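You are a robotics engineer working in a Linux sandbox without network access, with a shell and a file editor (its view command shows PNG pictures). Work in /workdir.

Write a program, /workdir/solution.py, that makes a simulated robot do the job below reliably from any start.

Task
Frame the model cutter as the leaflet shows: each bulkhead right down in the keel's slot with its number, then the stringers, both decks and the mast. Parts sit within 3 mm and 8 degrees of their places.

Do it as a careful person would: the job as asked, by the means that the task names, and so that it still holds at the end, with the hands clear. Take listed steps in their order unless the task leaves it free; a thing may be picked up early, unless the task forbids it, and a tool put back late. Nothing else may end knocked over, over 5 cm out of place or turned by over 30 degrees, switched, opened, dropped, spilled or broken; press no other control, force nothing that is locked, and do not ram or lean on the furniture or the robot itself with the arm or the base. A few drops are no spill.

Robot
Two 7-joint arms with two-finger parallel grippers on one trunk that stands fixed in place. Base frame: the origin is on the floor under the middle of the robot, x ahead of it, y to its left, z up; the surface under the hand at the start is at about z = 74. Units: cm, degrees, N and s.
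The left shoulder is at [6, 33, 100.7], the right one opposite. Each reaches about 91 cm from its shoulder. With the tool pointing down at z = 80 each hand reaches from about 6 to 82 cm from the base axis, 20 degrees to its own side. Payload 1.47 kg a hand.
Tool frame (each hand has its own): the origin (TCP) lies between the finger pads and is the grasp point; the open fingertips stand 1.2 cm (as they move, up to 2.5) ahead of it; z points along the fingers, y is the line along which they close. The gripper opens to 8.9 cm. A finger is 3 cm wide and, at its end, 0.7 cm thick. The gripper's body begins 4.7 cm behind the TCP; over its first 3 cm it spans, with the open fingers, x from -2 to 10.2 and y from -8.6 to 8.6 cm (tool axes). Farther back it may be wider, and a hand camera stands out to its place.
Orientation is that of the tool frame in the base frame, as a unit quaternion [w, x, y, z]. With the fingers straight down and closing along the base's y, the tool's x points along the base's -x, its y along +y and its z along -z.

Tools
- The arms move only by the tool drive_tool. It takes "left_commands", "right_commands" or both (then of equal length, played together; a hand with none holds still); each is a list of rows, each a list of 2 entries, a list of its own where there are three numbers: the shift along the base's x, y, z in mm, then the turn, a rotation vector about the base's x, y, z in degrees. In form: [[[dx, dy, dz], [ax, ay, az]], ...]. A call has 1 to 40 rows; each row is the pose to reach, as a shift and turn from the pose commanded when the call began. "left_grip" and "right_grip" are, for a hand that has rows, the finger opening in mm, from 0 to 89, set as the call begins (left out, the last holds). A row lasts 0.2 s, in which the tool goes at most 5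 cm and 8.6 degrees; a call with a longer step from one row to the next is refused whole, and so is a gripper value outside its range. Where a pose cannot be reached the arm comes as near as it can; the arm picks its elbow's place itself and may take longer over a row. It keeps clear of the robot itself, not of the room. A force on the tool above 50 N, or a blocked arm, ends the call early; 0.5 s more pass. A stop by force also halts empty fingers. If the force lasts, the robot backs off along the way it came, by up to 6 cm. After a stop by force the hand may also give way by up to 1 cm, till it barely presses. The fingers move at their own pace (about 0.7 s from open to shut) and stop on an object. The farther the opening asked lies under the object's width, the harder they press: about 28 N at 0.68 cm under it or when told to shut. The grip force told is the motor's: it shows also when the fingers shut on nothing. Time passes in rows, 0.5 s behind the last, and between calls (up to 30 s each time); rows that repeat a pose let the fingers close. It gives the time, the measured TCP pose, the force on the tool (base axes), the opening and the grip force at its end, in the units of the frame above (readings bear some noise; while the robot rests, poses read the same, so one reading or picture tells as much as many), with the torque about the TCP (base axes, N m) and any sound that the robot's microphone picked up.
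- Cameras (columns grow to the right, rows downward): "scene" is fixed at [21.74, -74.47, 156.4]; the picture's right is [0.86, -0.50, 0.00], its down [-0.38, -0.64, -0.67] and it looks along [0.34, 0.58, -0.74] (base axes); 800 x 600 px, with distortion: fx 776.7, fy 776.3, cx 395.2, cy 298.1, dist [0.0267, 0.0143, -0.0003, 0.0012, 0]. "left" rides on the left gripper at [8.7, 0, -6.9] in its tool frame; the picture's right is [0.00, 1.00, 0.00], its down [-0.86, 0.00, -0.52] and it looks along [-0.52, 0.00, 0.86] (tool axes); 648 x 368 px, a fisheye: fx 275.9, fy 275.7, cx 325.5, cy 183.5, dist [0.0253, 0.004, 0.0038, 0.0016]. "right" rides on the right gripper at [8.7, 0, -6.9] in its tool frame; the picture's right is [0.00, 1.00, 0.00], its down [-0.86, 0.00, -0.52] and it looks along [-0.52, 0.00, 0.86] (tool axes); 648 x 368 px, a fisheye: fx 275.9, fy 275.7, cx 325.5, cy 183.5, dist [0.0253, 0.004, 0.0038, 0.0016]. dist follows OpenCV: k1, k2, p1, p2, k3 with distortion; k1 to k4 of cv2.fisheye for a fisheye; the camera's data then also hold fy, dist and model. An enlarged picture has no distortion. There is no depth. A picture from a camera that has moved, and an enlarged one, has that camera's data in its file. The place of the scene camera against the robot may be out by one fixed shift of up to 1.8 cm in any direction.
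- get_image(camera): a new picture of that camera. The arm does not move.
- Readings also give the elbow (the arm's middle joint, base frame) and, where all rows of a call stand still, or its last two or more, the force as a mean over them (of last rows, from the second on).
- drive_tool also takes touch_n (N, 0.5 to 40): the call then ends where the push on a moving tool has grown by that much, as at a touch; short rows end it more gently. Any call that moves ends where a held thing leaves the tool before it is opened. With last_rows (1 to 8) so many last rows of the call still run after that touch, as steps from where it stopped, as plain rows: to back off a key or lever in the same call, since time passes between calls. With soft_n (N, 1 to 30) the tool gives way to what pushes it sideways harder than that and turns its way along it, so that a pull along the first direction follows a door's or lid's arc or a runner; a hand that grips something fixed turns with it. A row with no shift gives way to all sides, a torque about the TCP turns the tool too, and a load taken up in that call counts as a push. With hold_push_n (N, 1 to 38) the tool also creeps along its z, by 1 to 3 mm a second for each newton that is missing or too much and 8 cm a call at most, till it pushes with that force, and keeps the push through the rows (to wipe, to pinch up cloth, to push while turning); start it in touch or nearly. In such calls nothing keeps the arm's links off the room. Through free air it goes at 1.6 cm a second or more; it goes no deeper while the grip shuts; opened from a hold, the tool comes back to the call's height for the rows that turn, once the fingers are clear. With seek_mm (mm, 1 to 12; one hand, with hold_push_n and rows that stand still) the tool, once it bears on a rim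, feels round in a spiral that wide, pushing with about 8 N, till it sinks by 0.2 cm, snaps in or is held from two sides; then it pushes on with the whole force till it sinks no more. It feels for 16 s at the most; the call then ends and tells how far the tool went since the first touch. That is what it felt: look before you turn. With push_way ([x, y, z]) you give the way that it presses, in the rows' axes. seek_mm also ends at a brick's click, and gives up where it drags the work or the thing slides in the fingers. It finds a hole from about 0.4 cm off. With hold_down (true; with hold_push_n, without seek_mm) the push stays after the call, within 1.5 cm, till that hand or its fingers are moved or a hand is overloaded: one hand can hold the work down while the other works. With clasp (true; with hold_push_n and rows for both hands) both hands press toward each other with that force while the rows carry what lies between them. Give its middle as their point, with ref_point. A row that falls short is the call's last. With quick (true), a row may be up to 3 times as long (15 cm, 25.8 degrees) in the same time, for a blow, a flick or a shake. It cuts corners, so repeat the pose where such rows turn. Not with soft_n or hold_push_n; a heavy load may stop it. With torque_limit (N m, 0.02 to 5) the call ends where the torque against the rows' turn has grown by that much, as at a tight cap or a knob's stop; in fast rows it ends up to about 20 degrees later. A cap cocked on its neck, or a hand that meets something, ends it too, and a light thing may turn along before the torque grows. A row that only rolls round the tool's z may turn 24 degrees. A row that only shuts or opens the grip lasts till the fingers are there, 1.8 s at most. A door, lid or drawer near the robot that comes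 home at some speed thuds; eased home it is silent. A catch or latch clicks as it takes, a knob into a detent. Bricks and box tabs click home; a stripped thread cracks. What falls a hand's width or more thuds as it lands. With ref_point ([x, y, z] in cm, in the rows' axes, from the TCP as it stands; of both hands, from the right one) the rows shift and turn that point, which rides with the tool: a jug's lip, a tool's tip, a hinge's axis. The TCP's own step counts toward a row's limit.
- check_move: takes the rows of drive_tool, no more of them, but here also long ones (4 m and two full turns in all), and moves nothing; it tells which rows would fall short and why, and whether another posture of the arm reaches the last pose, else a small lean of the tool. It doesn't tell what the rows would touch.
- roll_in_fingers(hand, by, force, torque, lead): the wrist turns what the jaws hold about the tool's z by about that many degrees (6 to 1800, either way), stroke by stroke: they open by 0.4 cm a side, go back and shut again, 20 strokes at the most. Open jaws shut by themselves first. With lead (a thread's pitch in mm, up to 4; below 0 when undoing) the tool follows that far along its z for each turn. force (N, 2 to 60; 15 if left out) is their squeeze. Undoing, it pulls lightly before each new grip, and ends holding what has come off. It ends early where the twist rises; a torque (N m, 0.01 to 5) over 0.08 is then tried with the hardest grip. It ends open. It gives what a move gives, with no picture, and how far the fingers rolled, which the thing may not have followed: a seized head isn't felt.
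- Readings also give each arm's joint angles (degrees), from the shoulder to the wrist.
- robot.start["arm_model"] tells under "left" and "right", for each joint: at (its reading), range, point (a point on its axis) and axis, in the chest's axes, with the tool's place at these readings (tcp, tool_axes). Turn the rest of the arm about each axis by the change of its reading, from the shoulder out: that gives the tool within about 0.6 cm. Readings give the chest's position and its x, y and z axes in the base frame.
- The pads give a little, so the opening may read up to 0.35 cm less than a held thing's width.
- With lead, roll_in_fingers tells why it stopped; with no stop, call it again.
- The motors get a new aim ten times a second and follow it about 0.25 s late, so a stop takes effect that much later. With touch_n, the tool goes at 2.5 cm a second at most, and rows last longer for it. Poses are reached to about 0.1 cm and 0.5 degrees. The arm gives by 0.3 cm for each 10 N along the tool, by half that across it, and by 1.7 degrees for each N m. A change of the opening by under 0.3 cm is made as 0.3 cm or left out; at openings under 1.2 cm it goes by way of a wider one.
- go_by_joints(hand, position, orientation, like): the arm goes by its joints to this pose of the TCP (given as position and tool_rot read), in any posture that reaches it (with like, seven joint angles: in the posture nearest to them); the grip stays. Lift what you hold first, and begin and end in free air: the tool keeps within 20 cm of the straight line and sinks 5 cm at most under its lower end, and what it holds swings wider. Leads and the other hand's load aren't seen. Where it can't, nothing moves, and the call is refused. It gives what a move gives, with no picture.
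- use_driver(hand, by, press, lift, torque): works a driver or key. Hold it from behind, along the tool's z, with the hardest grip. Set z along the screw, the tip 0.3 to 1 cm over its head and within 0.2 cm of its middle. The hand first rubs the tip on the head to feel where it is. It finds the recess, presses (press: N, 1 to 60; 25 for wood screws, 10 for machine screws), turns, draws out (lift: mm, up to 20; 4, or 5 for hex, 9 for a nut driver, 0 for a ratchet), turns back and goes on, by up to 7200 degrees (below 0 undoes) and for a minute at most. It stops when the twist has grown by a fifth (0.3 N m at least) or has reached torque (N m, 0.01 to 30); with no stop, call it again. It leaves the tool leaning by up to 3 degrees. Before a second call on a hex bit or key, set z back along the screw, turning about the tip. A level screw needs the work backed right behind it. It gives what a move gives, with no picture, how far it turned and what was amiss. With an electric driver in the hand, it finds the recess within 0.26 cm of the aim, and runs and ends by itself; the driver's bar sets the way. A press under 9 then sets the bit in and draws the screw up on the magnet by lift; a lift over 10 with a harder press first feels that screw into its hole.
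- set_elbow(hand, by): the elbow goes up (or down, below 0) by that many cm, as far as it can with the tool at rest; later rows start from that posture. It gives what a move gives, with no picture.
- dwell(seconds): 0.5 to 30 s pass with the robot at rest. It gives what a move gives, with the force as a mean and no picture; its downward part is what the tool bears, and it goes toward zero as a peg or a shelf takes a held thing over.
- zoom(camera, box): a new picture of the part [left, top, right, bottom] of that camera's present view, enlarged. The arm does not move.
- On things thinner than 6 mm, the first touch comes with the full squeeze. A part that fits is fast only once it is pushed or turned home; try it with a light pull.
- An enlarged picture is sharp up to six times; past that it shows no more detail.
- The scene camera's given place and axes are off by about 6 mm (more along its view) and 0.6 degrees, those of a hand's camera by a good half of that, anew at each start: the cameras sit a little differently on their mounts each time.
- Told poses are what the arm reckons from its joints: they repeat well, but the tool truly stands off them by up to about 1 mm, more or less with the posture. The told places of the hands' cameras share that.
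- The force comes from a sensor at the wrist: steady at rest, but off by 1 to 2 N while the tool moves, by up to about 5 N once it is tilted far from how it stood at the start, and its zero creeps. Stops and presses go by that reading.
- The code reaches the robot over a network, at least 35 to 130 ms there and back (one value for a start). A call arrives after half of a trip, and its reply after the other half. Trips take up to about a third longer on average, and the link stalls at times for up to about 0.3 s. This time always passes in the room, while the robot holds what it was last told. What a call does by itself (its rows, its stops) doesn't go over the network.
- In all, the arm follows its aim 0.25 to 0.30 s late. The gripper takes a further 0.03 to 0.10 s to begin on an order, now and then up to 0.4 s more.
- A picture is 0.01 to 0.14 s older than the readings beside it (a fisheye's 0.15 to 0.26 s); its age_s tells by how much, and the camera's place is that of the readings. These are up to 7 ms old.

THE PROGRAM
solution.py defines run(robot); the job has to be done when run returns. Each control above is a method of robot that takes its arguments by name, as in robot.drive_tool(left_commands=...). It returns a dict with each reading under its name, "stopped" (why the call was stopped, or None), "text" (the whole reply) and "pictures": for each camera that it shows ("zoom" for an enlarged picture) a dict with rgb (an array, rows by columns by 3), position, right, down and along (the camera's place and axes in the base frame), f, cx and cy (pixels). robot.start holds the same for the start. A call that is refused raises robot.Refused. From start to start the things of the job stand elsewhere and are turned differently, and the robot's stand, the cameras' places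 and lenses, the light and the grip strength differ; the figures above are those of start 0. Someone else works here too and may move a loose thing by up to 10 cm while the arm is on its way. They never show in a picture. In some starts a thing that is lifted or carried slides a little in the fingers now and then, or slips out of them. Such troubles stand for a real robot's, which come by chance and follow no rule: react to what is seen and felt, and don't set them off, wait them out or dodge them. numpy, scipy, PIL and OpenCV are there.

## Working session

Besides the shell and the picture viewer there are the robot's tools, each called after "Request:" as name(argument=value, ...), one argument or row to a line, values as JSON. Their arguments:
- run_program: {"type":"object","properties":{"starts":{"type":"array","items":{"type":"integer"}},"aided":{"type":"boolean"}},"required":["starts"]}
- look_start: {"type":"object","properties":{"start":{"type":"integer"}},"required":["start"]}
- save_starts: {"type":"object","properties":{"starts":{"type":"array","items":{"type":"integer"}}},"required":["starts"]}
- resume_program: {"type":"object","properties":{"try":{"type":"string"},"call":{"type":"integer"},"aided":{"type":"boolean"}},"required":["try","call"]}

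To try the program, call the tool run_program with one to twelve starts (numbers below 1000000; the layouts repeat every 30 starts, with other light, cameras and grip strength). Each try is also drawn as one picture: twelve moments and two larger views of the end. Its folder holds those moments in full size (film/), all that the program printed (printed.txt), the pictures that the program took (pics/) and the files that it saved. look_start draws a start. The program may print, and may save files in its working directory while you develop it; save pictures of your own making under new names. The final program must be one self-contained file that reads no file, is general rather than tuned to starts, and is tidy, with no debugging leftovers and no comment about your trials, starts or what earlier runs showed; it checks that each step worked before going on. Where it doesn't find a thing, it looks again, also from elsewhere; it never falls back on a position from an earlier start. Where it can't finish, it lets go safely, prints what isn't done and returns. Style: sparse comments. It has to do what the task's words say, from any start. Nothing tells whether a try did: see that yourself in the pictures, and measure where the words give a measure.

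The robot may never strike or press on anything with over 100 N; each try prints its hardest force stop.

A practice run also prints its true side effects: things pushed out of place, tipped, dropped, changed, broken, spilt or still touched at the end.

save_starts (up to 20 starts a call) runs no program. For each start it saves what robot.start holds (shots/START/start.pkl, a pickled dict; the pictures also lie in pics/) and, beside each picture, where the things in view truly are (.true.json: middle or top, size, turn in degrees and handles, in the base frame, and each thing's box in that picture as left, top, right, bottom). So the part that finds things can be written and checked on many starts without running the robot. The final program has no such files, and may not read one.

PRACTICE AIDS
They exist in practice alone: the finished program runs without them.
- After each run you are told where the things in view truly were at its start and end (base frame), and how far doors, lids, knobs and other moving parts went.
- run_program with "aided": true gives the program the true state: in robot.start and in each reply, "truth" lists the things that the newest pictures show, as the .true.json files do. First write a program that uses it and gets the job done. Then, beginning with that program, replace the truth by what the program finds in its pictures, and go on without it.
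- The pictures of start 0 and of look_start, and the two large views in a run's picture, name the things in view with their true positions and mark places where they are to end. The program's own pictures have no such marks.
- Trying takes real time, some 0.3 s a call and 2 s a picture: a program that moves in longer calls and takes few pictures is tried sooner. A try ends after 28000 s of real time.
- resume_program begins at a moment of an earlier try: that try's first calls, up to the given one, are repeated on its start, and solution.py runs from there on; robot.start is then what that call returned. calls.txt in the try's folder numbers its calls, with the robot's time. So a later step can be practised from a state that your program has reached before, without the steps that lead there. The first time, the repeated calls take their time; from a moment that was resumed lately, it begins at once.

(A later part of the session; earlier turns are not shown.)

```bash
cd /workdir; ls; ls src dev; wc -l src/*.py; ls runs 2>/dev/null | tail -30
```

```text
dev
old
pics
runs
shots
solution.py
src
start0
dev:
bq.pkl
cal17.pkl
col.py
col2.py
common.py
dig.npy
digits.pkl
digits2.pkl
e1.py
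e10.py
e11.py
e12.py
e2.py
e3.py
e4.py
e5.py
e6.py
e7.py
e8.py
e9.py
full.py
hb.py
ids.py
lg.py
lib0.py
m.png
m_a.png
m_b.png
mat.py
mkres.py
mock.py
mont.py
o0.txt
o1.txt
o2.txt
old_keel.py
p1.py
p2.py
p3.py
p4.py
p5.py
p6.py
p7.py
plates.sh
rec.py
rect.py
reg.py
rk.py
se.py
sm.py
st.py
sub.py
sv.py
t.py
tab.py
tm.py
why.py

src:
a_geom.py
b_models.py
c_view.py
d_arm.py
e_things.py
f_bench.py
g_survey.py
h_plan.py
i_build.py
   255 src/a_geom.py
   113 src/b_models.py
   448 src/c_view.py
   189 src/d_arm.py
   181 src/e_things.py
   160 src/f_bench.py
   247 src/g_survey.py
   158 src/h_plan.py
   350 src/i_build.py
  2101 total
021_start4
021_start9
022_start12
023_start9
024_start0
025_start0
026_start32
026_start35
026_start36
026_start40
026_start41
026_start43
026_start45
026_start46
026_start47
026_start50
026_start52
026_start56
027_start31
027_start34
027_start37
027_start46
027_start49
027_start51
027_start53
027_start57
027_start58
027_start59
027_start76
027_start80
```

```bash
cd /workdir; cat src/h_plan.py
```

```text
# ---------------------------------------------------------------- choosing grips

HOVER = 8.0
GAPE = 1.3
RELEASE = 0.8
MEETINGS = [(44, 4), (44, -12), (54, 4)]


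def tilt(pose):
    return angle_between(pose[:3, 2], -Z)


def closing_boxes(width, gape):
    return np.r_[hand_boxes(width), hand_boxes(min(width + gape, 8.9))]


class Plan:
    """The ways in which a part can get to its place, from where it lies or from the hand that has it."""

    def __init__(self, bench, part, moved=(0, 0, 0), without=None):
        self.bench, self.part, self.pose = bench, part, shift(*moved) @ part.pose
        self.points, self.places = bench.obstacles(part, without), bench.places(part)
        for name in ("can_take", "drop", "finishers"):
            setattr(self, name, functools.lru_cache(None)(getattr(self, name)))

    def strain(self, arm, pose):
        """How awkward a pose is: leaning, far back, with the camera outward, or on the other arm's side."""
        position = pose[:3, 3]
        outward = pose[:3, 0] @ unit(position - self.bench.keel.pose[:3, 3] + 10 * X)
        return (tilt(pose) / 20 + 0.4 * outward + max(self.bench.overreach(position) + 3, 0) / 2
                + 0.5 * (arm is not self.bench.nearer_arm(position)))

    def free(self, boxes, pose, margin, beyond=0.0):
        corners = apply(pose, box_corners(boxes))
        return (corners[:, 2].min() > TABLE + margin and self.bench.overreach(corners) < beyond
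                and clearance(boxes, pose, self.points) > margin and self.bench.fenced(boxes, pose) > 0)

    def can_take(self, arm, grip):
        pose, beyond = self.pose @ grip.tool, max(self.bench.overreach(self.part.centre) + 2.5, 0)
        return (self.free(closing_boxes(grip.width, GAPE), pose @ shift(z=-0.25), 0.1, beyond)
                and self.free(hand_boxes(8.9), pose @ shift(z=-HOVER), 0.5, beyond)
                and arm.reaches(pose, pose @ shift(z=-HOVER), shift(z=HOVER) @ pose))

    def drop(self, arm, grip, k):
        """How far over the k-th place the fingers have to let go; None if that is too far or out of reach."""
        pose, boxes = self.bench.keel.pose @ self.places[k] @ grip.tool, closing_boxes(grip.width, RELEASE)

        def free(height):
            return self.free(boxes, shift(z=height) @ pose @ shift(z=grip.play), 0.02 + 0.4 * grip.play)

        if not (all(free(self.part.slack + up) for up in (0, 2, 4)) and arm.reaches(pose, shift(z=HOVER) @ pose)):
            return None
        heights = np.r_[np.arange(self.part.slack, 0, -0.1), 0]
        return min(itertools.takewhile(free, heights))

    def endings(self, arm, grip):
        """The places at which this grip has the hand fairly upright, each with its cost."""
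        poses = [(self.bench.keel.pose @ place @ grip.tool, k) for k, place in enumerate(self.places)]
        return [(self.strain(arm, pose), k) for pose, k in poses if tilt(pose) < 62]

    def landing(self, arm, grip):
        """The best place for a part held like this and the height to let go at, or None."""
        for _, k in sorted(self.endings(arm, grip)):
            if self.drop(arm, grip, k) is not None:
                return self.places[k], self.drop(arm, grip, k)
        return None

    def finishers(self, arm):
        """The best grips with which this arm can fit the part."""
        ways = [(grip.cost + min(ends)[0], grip) for grip in self.part.grips if (ends := self.endings(arm, grip))]
        return list(itertools.islice((grip for _, grip in sorted(ways, key=first_item) if self.landing(arm, grip)), 40))

    def takes(self):
        """The arms and grips that have the hand fairly upright where the part lies, each with its cost."""
        return [(grip.cost + self.strain(arm, pose), arm, grip) for grip in self.part.grips for arm in self.bench.arms
                if tilt(pose := self.pose @ grip.tool) < 62]

    def takeable(self):
        return any(self.can_take(arm, grip) for _, arm, grip in self.takes())

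    def first_grip(self):
        """The arm and the grip to pick the part up with, or None. One that needs no handover comes first."""
        takes = self.takes()
        direct = [(cost + more, arm, grip, k) for cost, arm, grip in takes for more, k in self.endings(arm, grip)]
        for _, arm, grip, k in sorted(direct, key=first_item):
            if self.can_take(arm, grip) and self.drop(arm, grip, k) is not None:
                return arm, grip
        ways = (way for _, *way in sorted(takes, key=first_item) if self.can_take(*way))
        ways = list(itertools.islice(ways, 24))
        for hops, (arm, grip) in itertools.product((1, 2), ways):
            if self.handover(arm, grip, hops):
                return arm, grip
        return ways[0] if ways else None

    def drags(self):
        """Moves that should bring the part to where it can be taken: a leaning bulkhead is tipped back, else slid."""
        normal = self.pose[:3, 1] * np.sign(self.pose[2, 1])
        if self.part in self.bench.bulkheads and 0.1 < normal[2] < 0.6:
            yield (6.4 * normal[2] + 2) * unit(normal * (1, 1, 0))
        cloud, others = apply(self.pose, self.part.cloud[::3]), together(self.bench.known(self.part))
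        moves = []
        for length, bearing in itertools.product((3, 6, 9), range(0, 360, 15)):
            move = apply(turn(Z, bearing), length * X)
            path = np.concatenate(cloud + np.linspace(0, move, 2 * length)[:, None] + 0.4 * Z)
            snag = others.hides(path, path + 0.001).mean()
            if snag < 0.03 and cv2.pointPolygonTest(self.bench.ground, (self.part.centre + move)[:2], True) > 1:
                moves.append((100 * snag + length, move))
        yield from (move for _, move in sorted(moves, key=first_item) if Plan(self.bench, self.part, move).takeable())

    def presser(self, move):
        """An arm and a pose with its shut fingertips on top of the part and with room for the move; or None."""
        hand, cloud = hand_boxes(0), apply(self.pose, self.part.cloud)
        order = np.argsort(np.linalg.norm((cloud - cloud.mean(0))[:, :2], axis=1) - 2 * cloud[:, 2])
        offsets = [(0, 0), (0, 0.45), (0, -0.45), (1.3, 0), (-1.3, 0)]
        for offset, point, yaw in itertools.product(offsets, cloud[order[:80:4]], range(0, 360, 45)):
            pose = shift(*point) @ downward(heading(move) + yaw) @ shift(*offset, -tip_length(0))
            if (clearance(hand, shift(z=0.15) @ pose, cloud) > 0
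                    and all(self.free(hand, shift(*share * move) @ pose, 0.12) for share in np.linspace(0, 1, 6))):
                for arm in self.bench.arms:
                    if arm.reaches(pose, shift(*move) @ pose, shift(z=HOVER) @ pose):
                        return arm, pose
        return None

    def handover(self, giver, held, hops):
        """The other hand's grip and a pose of the part for passing it on, if that many handovers lead to its place."""
        taker = self.bench.other(giver)
        grips = self.finishers(taker) if hops == 1 else sorted(self.part.grips, key=lambda grip: grip.cost)
        giving = closing_boxes(held.width, GAPE)
        for grip in grips:
            if (separation(giving, held.tool, closing_boxes(grip.width, GAPE), grip.tool) > 0.35
                    and separation(giving, held.tool, hand_boxes(8.9), grip.tool @ shift(z=-HOVER)) > 1
                    and (hops == 1 or self.handover(taker, grip, 1))):
                meeting = self.meeting({giver: held, taker: grip})
                if meeting is not None:
                    return grip, meeting
        return None

    def meeting(self, grips):
        """A pose of the part in free air at which each arm can have its grip, or None."""
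        right, left = (apply(grips[arm].tool, -20 * Z) for arm in self.bench.arms)
        facing, ways = swivel(left - right, Y) @ shift(*-self.part.middle), []
        for roll, yaw in itertools.product(range(0, 360, 30), (0, 25, -25)):
            pose = turn(Z, yaw) @ turn(Y, roll) @ facing
            tilts = [tilt(pose @ grip.tool) for grip in grips.values()]
            if max(tilts) < 100:
                ways += [(sum(tilts) / 30 + abs(yaw) / 40 + height / 6 + k, shift(*spot, TABLE + height) @ pose)
                         for k, spot in enumerate(MEETINGS) for height in (17, 23, 30)]
        load, hand = np.array([(self.part.corners.min(0), self.part.corners.max(0))]), hand_boxes(8.9)
        ways = [(cost + self.part.attempts // 2 * np.sin(k * self.part.attempts), pose) for k, (cost, pose) in enumerate(ways)]
        for _, pose in sorted(ways, key=first_item)[:80]:
            tools = [(arm, pose @ grip.tool, pose @ grip.tool @ shift(z=-HOVER)) for arm, grip in grips.items()]
            if (self.free(load, pose, 2.5) and all(self.free(hand, tool, 2.5) for _, tool, _ in tools)
                    and all(self.bench.aloft(apply(tool, box_corners(hand))) for _, tool, _ in tools)
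                    and all(arm.reaches(*poses) for arm, *poses in tools)):
                return pose
        return None
```

```bash
cd /workdir; cat src/i_build.py
```

```text
# ---------------------------------------------------------------- building

NUDGES = np.r_[[(0, 0), (0, 0)], circle(0, 0, 0.15, 4)]


class Builder(Surveyor):
    def locate(self, arm, part):
        """Corrects the pose of a part that should be in front of the open hand; tells whether it is there."""
        view = arm.look(part.centre + 1.2 * (apply(part.pose, part.corners) - part.centre))
        frame = turned(shift(*part.centre), arm.pose) if part.holder in self.arms else shift(*part.centre)
        play, offset = 0.4 if part.in_doubt else 1, inverse(frame) @ part.pose
        moves = lattice(spread(play, 0.1), spread(play, 0.1), 0, 0, 0, (0,) if part.in_doubt else (-3, 0, 3))
        share, frame = settle([view], Shape().add(part.shape, offset), frame, moves, (0.3, 0.3, 0.03, 0.3, 0.3, 2),
                              self.scenery(arm, part))
        note('locate', part.name, share, show(inverse(part.pose) @ frame @ offset))  # dev
        if part.holder is self.rack: s, p = self.refit(arm, [view], self.rack, 0.6); note('  rack', s, show(inverse(self.rack.pose) @ p))  # dev
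        LOG[-1].update(part=frame @ offset, name=part.name)  # dev
        if share > 0.5:
            part.put(frame @ offset, part.holder)
        return share > 0.5

    def grasp(self, arm, part, grip):
        """Closes the hand on the part, from HOVER in front of it. It backs out again if that does not work."""
        goal, gape = part.pose @ grip.tool, min(grip.width + GAPE, 8.9)
        stopped = arm.move(goal @ shift(z=-3), settle=0, opening=gape, touch_n=5)
        if not stopped and arm.move(goal @ shift(z=0.1), pace=0.2, touch_n=4):
            stopped = (inverse(goal) @ arm.pose)[2, 3] < -0.6
            arm.move(arm.aim @ shift(z=min(tip_length(gape) - tip_length(grip.width), 0) - 0.04), pace=0.2)
        for opening in (grip.width - 0.7, 0) if grip.width > 2 else (0,):
            stopped = stopped or arm.grip(opening) or not max(0.15, grip.width - 0.4) < arm.opening < grip.width + 0.25
        error = inverse(arm.pose) @ goal
        note('grasp', stopped, grip.width, arm.opening, show(error), arm.force)  # dev
        if stopped:
            arm.grip(gape)
            arm.move(goal @ shift(z=-HOVER), pace=1)
            for other in part.grips:
                other.cost += 2 * (other is grip or (grip.width > 2 and abs(other.width - grip.width) < 0.1))
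            return False
        part.holder, part.offset = arm, shift(error[0, 3], 0, error[2, 3]) @ inverse(grip.tool)
        part.gripped, part.measured, part.attempts = part.offset, False, 0
        return True

    def pick(self, part, arm, grip):
        part.haunts = part.haunts[:1] + [part.pose]
        self.take_turn(arm)
        self.travel(arm, part.pose @ grip.tool @ shift(z=-HOVER))
        arm.grip(8.9)
        if not (self.locate(arm, part) and self.grasp(arm, part, grip)):
            self.search(part)
            raise Trouble(f"the {part.name} was not as it had been")
        stopped = arm.move(shift(z=HOVER) @ arm.aim, pace=0.7, settle=0)
        if stopped:
            raise Trouble(f"the {part.name} was not lifted: {stopped}")

    def steady(self, arm, view, part):
        """Refits a held part in its own hand's picture; tells whether it is still held as it was."""
        if not arm.holding:
            raise Trouble(f"the {part.name} has slipped out")
        held, down = Shape().add(part.shape, part.gripped), -arm.pose[2, :3]
        aside = 0.02 if part.axis is not None and abs(part.gripped[0, :3] @ part.axis) > 0.7 else 0.2
        tool = nearby([view], held, arm.pose, lattice(0, spread(0.2, 0.02), 0, 0, 0, 0), count=1)[0]
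        slides = [np.r_[slide * down + x * X, 0, 0, 0] for slide in np.arange(-0.3, 2.5, 0.04) for x in spread(aside, 0.05)]
        share, tool = settle([view], held, tool, slides, (aside / 4, 0.05, 0.1, 0.3, 1, 0.3))
        note('held', part.name, share, show(inverse(arm.pose) @ tool))  # dev
        LOG[-1].update(part=tool @ part.gripped, name=part.name)  # dev
        if share < 0.45 or gap(tool, arm.pose)[0] > 0.2:
            return False
        part.put(tool @ part.gripped, arm)
        return True

    def measure(self, arm, part):
        """Finds how a part lies in the fingers, with the other hand's camera looking at it from the side."""
        helper, hand = self.other(arm), blocks(hand_boxes(arm.opening))

        def merit(yaw):
            eye = (helper.facing(part.centre, 28, downward(yaw, 22)) @ helper.eye)[:3, 3]
            shown = ~hand.hides(apply(part.offset, part.cloud[::5]), apply(inverse(arm.pose), eye))
            ray = unit(part.centre - eye)
            return shown.mean() * (0.3 + abs(ray @ arm.pose[:3, 1])) + 0.3 * ray @ unit(part.centre - helper.shoulder)

        yaws = sorted(heading(arm.pose[:3, 1]) + np.arange(0, 360, 30), key=merit, reverse=True)
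        for choice in (yaws[:4], yaws[2:7]):
            if not self.viewpoint(helper, part.centre, 28, choice, 22):
                continue
            own, side = (hand.look(around(part.centre - 2 * Z, 4 + np.ptp(part.corners) / 2)) for hand in (arm, helper))
            if not arm.holding:
                raise Trouble(f"the {part.name} has slipped out")
            (first, ours), (second, theirs) = self.refit(arm, [own], self.keel, 0.4), self.refit(helper, [side], self.keel, 0.4)
            if min(first, second) > 0.6:
                self.keel.put(ours)
                side.told = ours @ inverse(theirs) @ side.told
            side.screen = self.scenery(helper, part).add(side.screen)
            pads = arm.pose @ shift(z=tip_length(arm.opening) - 1)
            held, found = Shape().add(part.shape, inverse(pads) @ arm.pose @ part.gripped), []
            for angle in sorted(spread(48, 3), key=abs):
                pose = pads @ turn(Y, angle)
                moves = lattice(spread(1.2, 0.15), 0, spread(1.8, 0.15), 0, 0, 0) + np.r_[-pose[2, :3] * (1, 0, 1), 0, 0, 0]
                pose = fit([side], held, nearby([side], held, pose, moves, count=1)[0], (0.3, 0.05, 0.3, 1, 3, 1))
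                found.append((evidence([side], held, pose, None), pose))
            poses = [fit([own, side], held, pose, (0.3, 0.1, 0.3, 1, 2, 1))
                     for _, pose in sorted(found, key=first_item, reverse=True)[:4]]
            pose = max(poses, key=lambda pose: evidence([own, side], held, pose, None))
            note('measure', part.name, first, second, show(inverse(ours) @ theirs), support([own], held, pose), support([side], held, pose), show(inverse(pads) @ pose))  # dev
            LOG[-1].update(part=pose @ inverse(pads) @ arm.pose @ part.gripped, name=part.name, told=side.told)  # dev
            LOG[-2].update(part=LOG[-1]['part'], name=part.name)  # dev
            if support([side], held, pose, None, 1.5)[0] > 0.5:
                part.put(pose @ inverse(pads) @ arm.pose @ part.gripped, arm)
                part.gripped, part.in_doubt, part.measured = part.offset, False, True
                return
        part.in_doubt = False
        raise Trouble(f"cannot see how the {part.name} lies in the fingers")

    def hand_over(self, part, giver, grip, meeting):
        taker = self.other(giver)
        self.park(taker)
        self.travel(giver, meeting @ inverse(part.offset))
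        if not self.steady(giver, giver.look(apply(part.pose, part.corners)), part) and not part.measured:
            return self.measure(giver, part)
        part.in_doubt = True
        self.travel(taker, part.pose @ grip.tool @ shift(z=-HOVER))
        taker.grip(8.9)
        if not giver.holding:
            raise Trouble(f"the {part.name} has slipped out")
        if not (self.locate(taker, part) and self.grasp(taker, part, grip)):
            return self.measure(giver, part)
        giver.grip(giver.opening + GAPE)
        giver.move(giver.aim @ shift(z=-HOVER), pace=0.7)
        return None

    def sight(self, arm, part, place):
        """Finds the keel and the held part in one picture; tells whether the part is still held as it was."""
        view = arm.look(np.r_[apply(part.pose, part.corners), around((self.keel.pose @ place)[:3, 3], 5)])
        steady = self.steady(arm, view, part)
        share, keel = self.refit(arm, [view], self.keel, 0.6)
        note('  keel', share, show(inverse(self.keel.pose) @ keel))  # dev
        LOG[-1].update(keel=keel)  # dev
        if share < 0.6:
            self.hunt([self.keel], self.keel.centre)
            raise Trouble("the keel was not where it had been")
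        self.keel.put(keel)
        return steady

    def insert(self, part, arm, place, drop):
        def over(up, nudge=(0, 0)):
            return shift(*nudge, up) @ self.keel.pose @ place @ inverse(part.offset)

        def height():
            return part.centre[2] - apply(self.keel.pose @ place, part.middle)[2]

        def back_off():
            arm.move(shift(z=HOVER - height()) @ arm.aim, pace=0.7)
            return self.measure(arm, part)

        self.take_turn(arm)
        self.travel(arm, over(HOVER))
        trusted = part.measured and not part.in_doubt
        if not (self.sight(arm, part, place) or trusted) or part.in_doubt:
            return self.measure(arm, part)
        if arm.move(over(part.mouth + 1), touch_n=5) or not (self.sight(arm, part, place) or trusted):
            return back_off()
        nudge = NUDGES[part.blocked % len(NUDGES)]
        arm.move(over(part.mouth + 0.6, nudge), pace=0.3, settle=1)
        stopped = arm.move(over(drop or -0.6, nudge), pace=0.13, touch_n=8)
        note('  push', nudge, drop, show(inverse(self.keel.pose @ place) @ part.pose), arm.force, bool(stopped))  # dev
        if height() > drop + 0.25 and arm.holding:
            part.blocked += 1
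            return back_off()
        arm.grip(max(arm.opening + RELEASE, 1.25))
        part.put(self.keel.pose @ place, self.keel)
        arm.move(arm.aim @ shift(z=2 - HOVER), pace=0.7)
        if drop:
            self.press(arm, part)
        arm.grip(8.9)
        if not self.seated(arm, arm.look(apply(part.pose, 1.3 * part.corners)), part):
            self.search(part)
        return None

    def press(self, arm, part):
        """Pushes a bulkhead right down with the shut fingers."""
        top = part.pose @ shift(z=part.corners[:, 2].max() + tip_length(0))
        pose = min((top @ downward(yaw) for yaw in (0, 180)), key=lambda pose: gap(pose, arm.aim)[1])
        if gap(pose, arm.aim)[1] < 35 and arm.reaches(pose, shift(z=5) @ pose):
            arm.move(shift(z=2.5) @ pose, opening=0, touch_n=5)
            arm.move(shift(z=-0.4) @ pose, pace=0.25, touch_n=5)
            note('  press', show(inverse(pose) @ arm.pose))  # dev
            arm.move(shift(z=4) @ pose)

    def seated(self, arm, view, part):
        """Whether the picture shows the part in its place."""
        place = self.refit(arm, [view], self.keel, 0.3)[1] @ part.offset
        moves = lattice(spread(0.6, 0.05), spread(0.1, 0.05), np.arange(0, 0.9, 0.1), 0, 0, 0)
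        share, pose = settle([view], part.shape, place, moves, (0.05, 0.05, 0.05, 0.5, 0.5, 1), self.scenery(arm, part))
        distance, angle = gap(place, pose)
        note('SEATED', part.name, share, show(inverse(place) @ pose))  # dev
        LOG[-1].update(part=pose, name=part.name)  # dev
        return share > 0.55 and distance < 0.2 and angle < 4

    def set_down(self, part, arm):
        """Lays a held part as flat as it will go on the barest place among the kit."""
        points, corners = self.obstacles(), box_corners(self.outline(arm))
        spots = [spot for spot in itertools.product(*[np.arange(*ends, 2.0) for ends in AREA])
                 if cv2.pointPolygonTest(self.ground, spot, True) > 2]
        bareness = cKDTree(points[:, :2]).query(spots)[0]
        ways = []
        for k, yaw, lean in itertools.product(np.argsort(-bareness)[:40], range(0, 360, 45), LEANS):
            pose = downward(yaw, lean)
            centre, low = apply(pose @ part.offset, part.middle), apply(pose, corners)[:, 2].min()
            ways.append((centre[2] - low - bareness[k], shift(*(spots[k] - centre[:2]), TABLE - low) @ pose))
        self.take_turn(arm)
        for _, pose in sorted(ways, key=first_item):
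            if (self.room(arm, pose, points) > 1 and self.overreach(apply(pose, corners)) < 0
                    and arm.reaches(pose, shift(z=HOVER) @ pose)):
                self.travel(arm, shift(z=HOVER) @ pose)
                arm.move(shift(z=-1) @ pose, touch_n=3)
                arm.grip(arm.opening + 2)
                part.lose()
                return arm.move(shift(z=HOVER) @ arm.aim)
        raise Trouble(f"there is no room to set the {part.name} down")

    def make_room(self, part):
        """For a part that no hand can take: picks up what hems it in, or drags it into the open."""
        loose = [other for other in self.known(part) if other in self.parts and other.holder is not self.keel]
        if part in self.bulkheads and any(Plan(self, other).takeable() for other in loose if other in self.bulkheads):
            raise Deferred(f"the {part.name} has to wait for the other bulkheads")
        for other in [other for other in loose if Plan(self, part, without=other).takeable()]:
            self.search(other)
            if way := Plan(self, other).first_grip():
                note('UNBLOCK', other.name)  # dev
                return self.pick(other, *way)
        plan = Plan(self, part)
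        for move in itertools.islice(plan.drags(), 12):
            if way := plan.presser(move):
                self.drag(*way, move)
                return self.search(part)
        self.search(part)
        raise Trouble(f"no hand can take the {part.name}")

    def drag(self, arm, pose, move):
        """Sets the shut fingertips on a part and draws it along."""
        note('DRAG', show(pose), move)  # dev
        self.take_turn(arm)
        arm.grip(0)
        self.travel(arm, shift(z=HOVER) @ pose)
        if not arm.move(shift(z=0.6) @ pose, touch_n=4) and arm.move(shift(z=-0.5) @ pose, pace=0.1, touch_n=2.5):
            note('  touched', show(inverse(pose) @ arm.pose), arm.force)  # dev
            arm.move(shift(*move) @ arm.aim, pace=0.3, settle=0, hold_push_n=4)
        note('  dragged', show(inverse(pose) @ arm.pose), arm.force)  # dev
        arm.move(shift(z=HOVER) @ arm.aim, pace=0.7)

    def advance(self, part):
        """Takes the next step that the part needs."""
        for other in self.parts:
            if other is not part and other.holder in self.arms:
                return self.set_down(other, other.holder)
        if part.offset is None:
            return self.search(part)
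        plan, arm = Plan(self, part), part.holder
        if arm not in self.arms:
            way = plan.first_grip()
            if way is None:
                return self.make_room(part)
            note('PICK', part.name, way[0].side, way[1].cost, way[1].width, show(way[1].tool), tilt(part.pose @ way[1].tool))  # dev
            return self.pick(part, *way)
        held = Grip(inverse(part.offset), arm.opening, play=0)
        part.attempts += 1
        if part.attempts <= 6:
            if way := plan.landing(arm, held):
                return self.insert(part, arm, *way)
            if way := plan.handover(arm, held, 1) or plan.handover(arm, held, 2):
                note('PASS', part.name, way[0].cost, way[0].width, show(way[0].tool), show(way[1]))  # dev
                return self.hand_over(part, arm, *way)
        note('SET DOWN', part.name, part.attempts)  # dev
        return self.set_down(part, arm)

    def regroup(self):
        """After a mishap: notes a part that is gone and gets the hands into free air."""
        for arm in self.arms:
            for part in self.on(arm):
                if not arm.holding:
                    part.lose()
            if clearance(self.outline(arm), arm.pose, self.obstacles()) < 1.5 or arm.pose[2, 3] < TABLE + 7:
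                arm.move(shift(z=HOVER - 2) @ arm.aim, pace=0.7, touch_n=10)

    def fit_part(self, part):
        mishaps = []
        for _ in range(30):
            if part.holder is self.keel or any(mishaps.count(mishap) > 2 for mishap in mishaps):
                break
            try:
                self.advance(part)
            except Trouble as trouble:
                print(trouble)
                note('TROUBLE', trouble)  # dev
                mishaps += [str(trouble)] * (3 if isinstance(trouble, Deferred) else 1)
                self.regroup()
        if part.holder in self.arms:
            self.set_down(part, part.holder)

    def review(self, parts):
        """Looks along the keel from both sides. A part that does not show in its place is searched for."""
        unseen = [part for part in parts if part.holder is self.keel]
        along = heading(self.keel.pose[:3, 0])
        for yaw, x in itertools.product((along + 60, along + 240), (-13, 0, 13)):
            near = [part for part in unseen if abs(part.offset[0, 3] - x) < 6.5]
            point = apply(self.keel.pose, (x, 0, 8))
            arm = self.nearer_arm(point)
            if near and self.viewpoint(arm, point, 27, (yaw, yaw + 60, yaw - 30, yaw + 90)):
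                view = arm.look(around(point, 10))
                unseen = [part for part in unseen if part not in near or not self.seated(arm, view, part)]
        for part in unseen:
            with contextlib.suppress(Trouble):
                self.search(part)

    def build(self):
        self.survey()
        on_top = []
        for stage in (self.bulkheads, self.stringers, self.decks, [self.mast]):
            due = stage if stage is self.bulkheads else on_top + stage
            for _ in range(3):
                for part in due:
                    self.fit_part(part)
                self.review(due)
                if all(part.holder is self.keel for part in due):
                    break
            else:
                raise Trouble("a part cannot be fitted")
            on_top = [part for part in due if part not in self.bulkheads]

    def stand_clear(self, arm):
        """Lets go of what the hand still holds, gently, and takes the hand away."""
        for part in self.on(arm):
            arm.move(shift(z=TABLE - arm.pose[2, 3]) @ arm.aim, touch_n=3)
            arm.grip(arm.opening + 2)
            part.lose()
        self.regroup()
        self.park(arm)


def run(robot):
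    builder = Builder(robot)
    WORLD.append(builder)  # dev
    for step in [builder.build] + [functools.partial(builder.stand_clear, arm) for arm in builder.arms]:
        try:
            step()
        except Trouble as trouble:
            print(f"giving up: {trouble}")
    missing = [part.name for part in builder.parts if part.holder is not builder.keel]
    print("not done: " + ", ".join(missing) if missing else "the cutter is framed")
```

```bash
cd /workdir; cat src/f_bench.py src/g_survey.py
```

```text
# ---------------------------------------------------------------- the bench, and moving about over it

CRUISE = TABLE + 17
DETOURS = sorted(itertools.product((0, 3, 7, 12), (0, 4, -4, 9, -9), (0, 7)), key=lambda way: np.abs(way).sum())


class Bench:
    def __init__(self, robot):
        readings = dict(robot.start)
        self.right, self.left = self.arms = [Arm(robot, side, readings) for side in ("right", "left")]
        self.keel, self.rack = Thing("keel", keel_shape()), Thing("rack", rack_shape())
        self.bulkheads = [bulkhead(number) for number in BULKHEADS]
        self.stringers = [stringer("first stringer"), stringer("second stringer")]
        self.decks = [deck("fore deck", [(-3.7, 0.8), (-1.1, 2.5), (3.7, 3.8)], 1.75, -14.9),
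                      deck("aft deck", [(-3.5, 4.4), (1.3, 3.4), (3.5, 2.6)], -1.55, 14.7)]
        self.mast = mast()
        self.parts = self.bulkheads + self.stringers + self.decks + [self.mast]
        self.ground, self.corner = None, (37, -47)

    def other(self, arm):
        return self.left if arm is self.right else self.right

    def nearer_arm(self, point):
        return min(self.arms, key=lambda arm: np.linalg.norm(point - arm.shoulder) - 15 * (arm is self.right))

    def known(self, *but):
        return [thing for thing in [self.keel, self.rack] + self.parts if thing.offset is not None and thing not in but]

    def on(self, holder):
        return [part for part in self.parts if part.holder is holder]

    def places(self, part):
        """The poses on the keel that are open to the part."""
        filled = [apply(other.offset, other.middle) for other in self.on(self.keel) if other is not part]
        return [seat @ symmetry for seat in part.seats for symmetry in part.symmetries
                if all(np.linalg.norm(apply(seat, part.middle) - middle) > 1 for middle in filled)]

    def obstacles(self, *but):
        standing = [thing for thing in self.known(*but) if thing.holder not in self.arms]
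        return np.concatenate([np.zeros((0, 3))] + [apply(thing.pose, thing.cloud) for thing in standing])

    def widen_ground(self):
        """The ground is as much of the table as the kit has been seen to cover."""
        points = np.float32(self.obstacles()[:, None, :2])
        self.ground = cv2.convexHull(points if self.ground is None else np.r_[self.ground, points])

    def scenery(self, arm, *but):
        """All that can hide something from this arm's camera, as one shape."""
        other = self.other(arm)
        return together(self.known(*but)).add(blocks(hand_boxes(other.opening)), other.pose)

    def lookalikes(self, part):
        """The edges of known things that the part's colour does not rule out."""
        if part.hues is PALE:
            return together(self.known(part, self.rack), edges=True)
        return together(self.known(part), edges=True).add(rack_seams(), self.rack.pose)

    def outline(self, arm):
        """The hand and its load as boxes in the tool frame."""
        loads = [apply(part.offset, part.corners) for part in self.on(arm)]
        return np.concatenate([hand_boxes(arm.opening)] + [[(load.min(0), load.max(0))] for load in loads])

    def overreach(self, points):
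        """How far the points go into the room behind the keel, where the leaflets stand."""
        if self.keel.offset is None:
            return -np.inf
        return np.max(points[..., 0] - self.keel.pose[0, 3] - 12 - 0.45 * (points[..., 2] - TABLE))

    def fenced(self, boxes, pose):
        """How far the boxes are from the room past the bench's near right corner, where a tall chest stands."""
        x, y = self.corner
        return separation(boxes, pose, np.array([[(x - 90, y - 90, 0), (x, y, TABLE + 28)]]), np.eye(4))

    def aloft(self, points):
        """Whether the points are over whatever else may stand on the bench."""
        return points[:, 2].min() > CRUISE - 3.5 and self.overreach(points) < 1.5

    def room(self, arm, pose, points):
        """How far the hand and its load would be, at this pose, from the points, the chest and the other hand."""
        boxes, other = self.outline(arm), self.other(arm)
        return min(clearance(boxes, pose, points), self.fenced(boxes, pose) + 1,
                   separation(boxes, pose, self.outline(other), other.pose))

    def gates(self, arm, pose, points):
        """Poses in free air with a straight way to this one, and the arm's postures there; the nearest first."""
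        corners = apply(pose, box_corners(self.outline(arm)))
        lift, inward = max(CRUISE - corners[:, 2].min(), 0), unit((arm.shoulder - pose[:3, 3]) * (1, 1, 0))
        tight = min(self.room(arm, pose, points) - 0.05, 0.8)
        for up, nearer, back in DETOURS:
            move = (lift + up) * Z + nearer * inward - back * pose[:3, 2]
            move -= max(self.overreach(corners + move) + 0.5, 0) * X
            gate = shift(*move) @ pose
            if self.room(arm, gate, points) > 2:
                angles = arm.angles if gap(gate, arm.aim)[0] < 0.1 and pose is arm.aim else arm.chain.posture(gate)
                if angles is not None and all(self.room(arm, shift(*share * move) @ pose, points) >= tight
                                              for share in np.linspace(0.15, 0.9, 6)):
                    yield gate, angles

    def route(self, arm, goal):
        """Two gates with a free swing between them."""
        points, corners = self.obstacles(), box_corners(self.outline(arm))
        ends = self.gates(arm, arm.aim, points), self.gates(arm, goal, points)
        starts, stops = [], []
        for count in (1, 3, 12):
            starts += itertools.islice(ends[0], count)
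            stops += itertools.islice(ends[1], count)
            for (start, first), (stop, last) in itertools.product(starts, stops):
                path = (arm.chain.forward(first + share * (last - first))[0] for share in np.linspace(0.04, 0.96, 24))
                if all(self.aloft(apply(pose, corners)) and self.room(arm, pose, points) > 1.8 for pose in path):
                    return start, stop, last
        raise NoWay(f"there is no free way for the {arm.side} arm")

    def fly(self, arm, goal):
        distance, angle = gap(arm.aim, goal)
        if distance < 2 and angle < 10:
            stopped = arm.move(goal, touch_n=10)
        else:
            start, stop, angles = self.route(arm, goal)
            stopped = gap(start, arm.aim)[0] > 0.1 and arm.move(start, settle=0)
            stopped = stopped or arm.swing(stop, angles) or arm.move(goal, touch_n=12)
        if stopped or gap(arm.pose, goal)[0] > 0.5:
            note('short', stopped, show(inverse(goal) @ arm.pose), arm.angles)  # dev
            raise Trouble(f"the {arm.side} arm did not get to its goal")

    def travel(self, arm, goal):
        """Takes the hand and its load to the pose, over everything on the bench."""
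        try:
            self.fly(arm, goal)
        except NoWay as trouble:
            note('detour', trouble)  # dev
            self.fly(arm, shift(44, np.sign(arm.shoulder[1]) * 22, TABLE + 36) @ downward(180))
            self.fly(arm, goal)

    def park(self, arm):
        rest = shift(38, np.sign(arm.shoulder[1]) * 44, TABLE + 34) @ downward(180)
        if gap(arm.pose, rest)[0] > 2:
            self.travel(arm, rest)

    def take_turn(self, arm):
        if not self.on(self.other(arm)):
            self.park(self.other(arm))

    def viewpoint(self, arm, point, distance, yaws, lean=0):
        """Brings the camera to face the point, with the first of these yaws that the arm can take."""
        self.take_turn(arm)
        if arm.opening < 8.5 and not self.on(arm):
            arm.grip(8.9)
        outward, points = unit((point - arm.shoulder) * (1, 1, 0)), self.obstacles()
        corners, tries = box_corners(self.outline(arm)), 0
        for tilt, yaw in itertools.product((0, 12, -12, 24, 36), yaws):
            pose = arm.facing(point, distance, turn(np.cross(outward, Z), tilt) @ downward(yaw, lean))
            if tries < 3 and self.aloft(apply(pose, corners)) and self.room(arm, pose, points) > 2 and arm.reaches(pose):
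                tries += 1
                with contextlib.suppress(Trouble):
                    self.travel(arm, pose)
                if np.all(gap(arm.pose, pose) < vec(5, 12)):
                    return True
        return False


# ---------------------------------------------------------------- finding things

AREA = ((18, 88), (-58, 32))
SPOTS = [(52, -14), (40, -14), (54, -40), (40, -38), (70, -40), (52, 14), (40, 12), (68, 14), (64, -14)]
SOCKET = shift(19, 4.8, 0.8)


def nearest_first(spots, point):
    return [tuple(point[:2])] + sorted(spots, key=lambda spot: np.hypot(*(spot - point[:2])))


def squared(part, pose):
    """The pose without the slight tilt that a fit leaves in a part which lies flat."""
    if len(part.symmetries) > 4:
        pose = pose @ turn(Z, heading(pose[2]))
    axes = np.r_[pose[:3, :3].T, -pose[:3, :3].T]
    upright = axes[axes[:, 2].argmax()]
    return about(apply(pose, part.middle), swivel(upright, Z)) @ pose if angle_between(upright, Z) < 2 else pose


class Surveyor(Bench):
    def body(self, arm, thing):
        """The thing with all that stands on it, in its own frame, and the rest of the bench."""
        riders = self.on(thing)
        shape = Shape().add(thing.shape)
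        for part in riders:
            shape.add(part.shape, part.offset, edges=thing is self.rack)
        return shape, self.scenery(arm, thing, *riders)

    def refit(self, arm, views, stand, play):
        """The support for the keel or the rack within `play` of where it was, and its pose in these pictures."""
        shape, others = self.body(arm, stand)
        moves = lattice(spread(play, 0.1), spread(play, 0.1), 0, 0, 0, 0)
        return match(views, shape, level(stand.pose), moves, (0.3, 0.3, 0.05, 0.1, 0.1, 1), others)

    def spot(self, arm, view, thing):
        """Searches a wide picture for a thing that stands on the table.

        Gives whether it was found and, if not, perhaps a place worth a closer look.
        """
        shape, others = self.body(arm, thing)
        corners, loose = thing.corners, (0.5, 0.5, 0.3, 0.5, 0.5, 3)
        ends = [corners[side * corners[:, 0] > 0.8 * np.max(side * corners[:, 0])] for side in (-1, 1)]
        moves = lattice(spread(1.2, 0.3), spread(0.9, 0.3), 0, 0, 0, (-2, 0, 2))
        taken, found = self.obstacles(thing, *self.on(thing)), []
        for score, pose in sweep(view, thing.shape, shift(z=TABLE), AREA, others):
            if score > 0.3 and clearance(np.array([[thing.middle] * 2]), pose, taken) > 0.8:
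                if self.on(thing) and pose[:3, 0] @ thing.pose[:3, 0] < 0:
                    pose = pose @ turn(Z, 180)
                pose = fit([view], shape, nearby([view], shape, pose, moves, others, 1)[0], loose, others, (4, 2))
                share = support([view], shape, pose, others)[0]
                note(' spot', thing.name, score, share, show(pose))  # dev
                if share > 0.35:
                    found.append((score if thing is self.rack else share, pose))
        for _, pose in sorted(found, key=first_item, reverse=True)[:1 if thing is self.rack else 2]:
            if min(view.shows(apply(pose, end)).mean() for end in ends) < 0.6:
                return False, pose[:3, 3]
            small = np.ptp(view.project(apply(pose, corners)), axis=0).max() < 220
            views = [arm.look(apply(pose, corners)) if small else view]
            pose = fit(views, shape, pose, loose, others)
            if support(views, shape, pose, others, 1.2)[0] > (0.45 if thing is self.rack else 0.72):
                thing.put(level(pose))
                return True, None
        return False, None

    def hunt(self, things, near=None):
        """Looks for the things from one place over the bench after another."""
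        spots = SPOTS if near is None else nearest_first(SPOTS, near)
        queue = [(spot, yaws, True) for yaws in ((180,), (90, -90)) for spot in spots]
        while queue:
            spot, yaws, planned = queue.pop(0)
            point = vec(spot[0], spot[1], TABLE)
            arm = self.nearer_arm(point)
            if self.viewpoint(arm, point, 40 if 180 in yaws else 33, yaws, -25):
                view = arm.look()
                results = [self.spot(arm, view, thing) for thing in things]
                things = [thing for thing, (found, _) in zip(things, results) if not found]
                if not things:
                    return
                queue[:0] = [(hint, yaws, False) for _, hint in results if hint is not None and planned][:1]
        raise Trouble("cannot find the " + " and the ".join(thing.name for thing in things))

    def calibrate(self, arm):
        """Finds how the camera sits on its hand from pictures of the keel taken all round."""
        for _ in range(3):
            ends = apply(self.keel.pose, [(-11, 0, 4), (11, 0, 4)])
            point = min(ends, key=lambda end: np.linalg.norm(end - arm.shoulder))
            bearing = heading(point - arm.shoulder) + 180
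            found = []
            for yaw in (bearing - 135, bearing - 45, bearing + 45, bearing + 135):
                if self.viewpoint(arm, point, 27, (yaw, yaw + 20, yaw - 20)):
                    view, (shape, others) = arm.look(around(point, 10)), self.body(arm, self.keel)
                    moves = lattice(spread(1.6, 0.1), spread(1.6, 0.1), (-0.5, 0, 0.5), 0, 0, 0)
                    share, pose = match([view], shape, level(self.keel.pose), moves, (1, 1, 1, 1, 1, 2), others)
                    if share > 0.6:
                        found.append((view, pose))
            if len(found) >= 3:
                mount, pose, miss = hand_eye(found, self.keel.shape, level(self.keel.pose))
                note('calibrate', arm.side, len(found), miss)  # dev
                if miss < 0.15:
                    arm.mount[:] = mount
                    return self.keel.put(pose)
            self.hunt([self.keel], self.keel.centre)
        raise Trouble(f"the {arm.side} camera's pictures of the keel do not agree")

    def read_rack(self):
        """Tells by their outlines which bulkhead stands where, and at which end the mast is."""
        stands = [shift(x, y, 0.8) for x in (-11.8, 0, 11.8) for y in (-4.8, 0, 4.8)]
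        scores, poses, masts = np.zeros((9, 9)), {}, []
        for column, yaw in enumerate((180, None, 0)):
            point = apply(self.rack.pose @ stands[3 * column + 1], (0 if yaw is None else 2 - yaw / 45, 0, 4))
            arm, across = self.nearer_arm(point), heading(self.rack.pose[:3, 1])
            if not self.viewpoint(arm, point, 28, sorted((across, across + 180), key=lambda yaw: -abs(wrap(yaw)))):
                return False
            view, rack = arm.look(around(point, 10)), together([self.rack])
            moves, freedom = lattice(spread(1.5, 0.1), spread(1.2, 0.1), 0, 0, 0, 0), (0.3, 0.3, 0.05, 0.5, 0.5, 2)
            for k, (j, part) in itertools.product(range(3 * column, 3 * column + 3), enumerate(self.bulkheads)):
                guess = self.rack.pose @ stands[k] @ shift(z=BULKHEADS[j + 1][1])
                scores[k, j], poses[k, j] = match([view], part.shape, guess, moves, freedom, rack, 1)
            if yaw is not None:
                guess = self.rack.pose @ turn(Z, yaw) @ SOCKET
                masts.append(match([view], self.mast.shape, guess, moves, freedom[:5] + (0,), rack) + (yaw,))
        rows, columns = linear_sum_assignment(-scores)
        share, _, yaw = max(masts, key=first_item)
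        note('rack', scores[rows, columns], columns + 1, share)  # dev
        if min(scores[rows, columns].min(), share) < 0.55:
            return False
        found = [apply(inverse(self.rack.pose), poses[k, j][:3, 3])[:2] for k, j in zip(rows, columns)]
        self.rack.put(self.rack.pose @ overlay([stand[:2, 3] for stand in stands], found) @ turn(Z, yaw))
        for k, j in zip(rows, columns):
            self.bulkheads[j].put(level(poses[k, j], TABLE + 0.8 + BULKHEADS[j + 1][1]), self.rack)
        self.mast.put(self.rack.pose @ SOCKET, self.rack)
        return True

    def survey(self):
        self.hunt([self.keel])
        for arm in (self.left, self.right):
            self.calibrate(arm)
        for aside in (None, 0, 4, -4):
            self.hunt([self.rack], None if aside is None else self.rack.centre + aside)
            if self.read_rack():
                break
        else:
            raise Trouble("cannot tell the bulkheads apart")
        self.hunt(self.stringers + self.decks)
        self.widen_ground()
        self.corner = self.ground.min((0, 1)) - (2.5, 1.5)

    def views_round(self, part, point):
        """Pictures of a place from three sides, with the edges of all other things left out."""
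        arm, views = self.nearer_arm(point), []
        for yaw in (180, 60, -60):
            if self.viewpoint(arm, point, 30, (yaw, yaw + 25, yaw - 25)):
                views.append(arm.look(around(point, 13)))
        if len(views) < 2:
            return []
        for stand in (self.keel, self.rack):
            (share, pose), (shape, others) = self.refit(arm, views, stand, 0.4), self.body(arm, stand)
            note('  stand', stand.name, share, support(views, shape, pose, others)[1], show(inverse(stand.pose) @ pose))  # dev
            if support(views, shape, pose, others)[1] > 400:
                if share < 0.5:
                    self.hunt([stand], stand.centre)
                    share, pose = self.refit(arm, views, stand, 0.8)
                if share > 0.6:
                    stand.put(pose)
        for view in views:
            view.blank(self.lookalikes(part))
        return views

    def rests(self, part, pose, others):
        """Whether the part could lie so: borne by the table or by other things, and not inside them."""
        points = apply(pose, part.cloud)
        propped = cKDTree(self.obstacles(part)).query(points)[0] < 0.45
        borne, overhang = points[propped | (points[:, 2] < TABLE + 0.35), :2], 4 if propped.sum() > 15 else 1.5
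        return (len(borne) > 0 and points[:, 2].min() > TABLE - 0.35 and others.hides(points, points + 0.001).mean() < 0.3
                and cv2.pointPolygonTest(cv2.convexHull(np.float32(borne)), points.mean(0)[:2], True) > -overhang)

    def credence(self, part, pose, views, others):
        """How well the pictures' edges and colours bear out the part at this pose."""
        if not self.rests(part, pose, others):
            return 0
        points = apply(pose, part.cloud)
        shown = np.concatenate([view.shows(points, others) for view in views])
        colours = np.concatenate([sample(view.rgb, view.project(points)) for view in views])
        painted = np.tile(part.painted, len(views))
        wood, paint = colours[shown & ~painted], colours[shown & painted]
        if len(wood) < 20 or timber(wood, part.hues).mean() < 0.5:
            return 0
        if len(paint) > 20 and np.median(warmth(wood)) < np.median(warmth(paint)) + 0.15:
            return 0
        share = support(views, part.shape, pose, others, 1.5)[0]
        if part.axis is not None:
            share = min(share, 0.25 + support(views, part.shape.across(part.axis), pose, others, 1.5)[0])
        return share * min(1, 2 * shown.mean()) ** 0.5

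    def identify(self, part, views, point, guesses):
        """The part's likeliest pose in these pictures, after its credence."""
        others, moves = together(self.known(part)), lattice(*[spread(0.6, 0.15)] * 3, 0, 0, 0)
        found, guesses = [(0, None)], guesses if part.offset is None else guesses + [part.pose]

        def weigh(poses):
            if found[0][0] < 0.72:
                found.extend((self.credence(part, pose, views, others), pose) for pose in poses)
                found.sort(key=first_item, reverse=True)
                note('  identify', part.name, len(found), found[0][0], found[0][1] is not None and show(found[0][1]))  # dev

        weigh(settle(views, part.shape, guess, moves, (0.3, 0.3, 0.3, 4, 4, 4), others, (10, 5, 3, 2))[1]
              for guess in guesses if np.linalg.norm(apply(guess, part.middle) - point) < 20)
        weigh((plate_poses if part.axis is None else rod_poses)(views, part, point, others))
        for pose in [pose for credence, pose in found[:3] if credence > 0.25]:
            weigh(match(views, part.shape, pose @ about(part.middle, twist(tilted)), moves, LOOSE, others, 1, (10, 5, 3, 2))[1]
                  for tilted in lattice(0, 0, 0, *[spread(9, 9)] * 3))
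        if found[0][1] is not None: [e.update(part=found[0][1], name=part.name) for e in LOG[-len(views):]]  # dev
        return found[0]

    def examine(self, part, point, guesses):
        """Looks for the part round a point, and again round the part itself if it lies off the middle."""
        for _ in range(3):
            views = self.views_round(part, point)
            credence, pose = self.identify(part, views, point, guesses) if views else (0, None)
            if credence < 0.42:
                break
            if np.linalg.norm(apply(pose, part.middle) - point) < 4:
                if credence < 0.55:
                    break
                part.put(squared(part, pose))
                part.in_doubt = True
                self.widen_ground()
                for place in self.places(part):
                    if part.fits(self.keel.pose @ place, pose):
                        part.put(self.keel.pose @ place, self.keel)
                return True
            point, guesses = apply(pose, part.middle), [pose]
        return False

    def search(self, part):
        """Finds a part that may lie any way round, beginning where it was last seen."""
        if part.offset is not None and self.examine(part, part.centre, []):
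            return
        part.lose()
        guesses = [self.keel.pose @ seat for seat in part.seats] + part.haunts
        for spot in nearest_first(list(itertools.product(np.arange(30, 80, 15), np.arange(-48, 20, 16))), part.last_seen):
            if self.examine(part, vec(*spot, TABLE + 3), guesses):
                return
        raise Deferred(f"cannot find the {part.name}")
```

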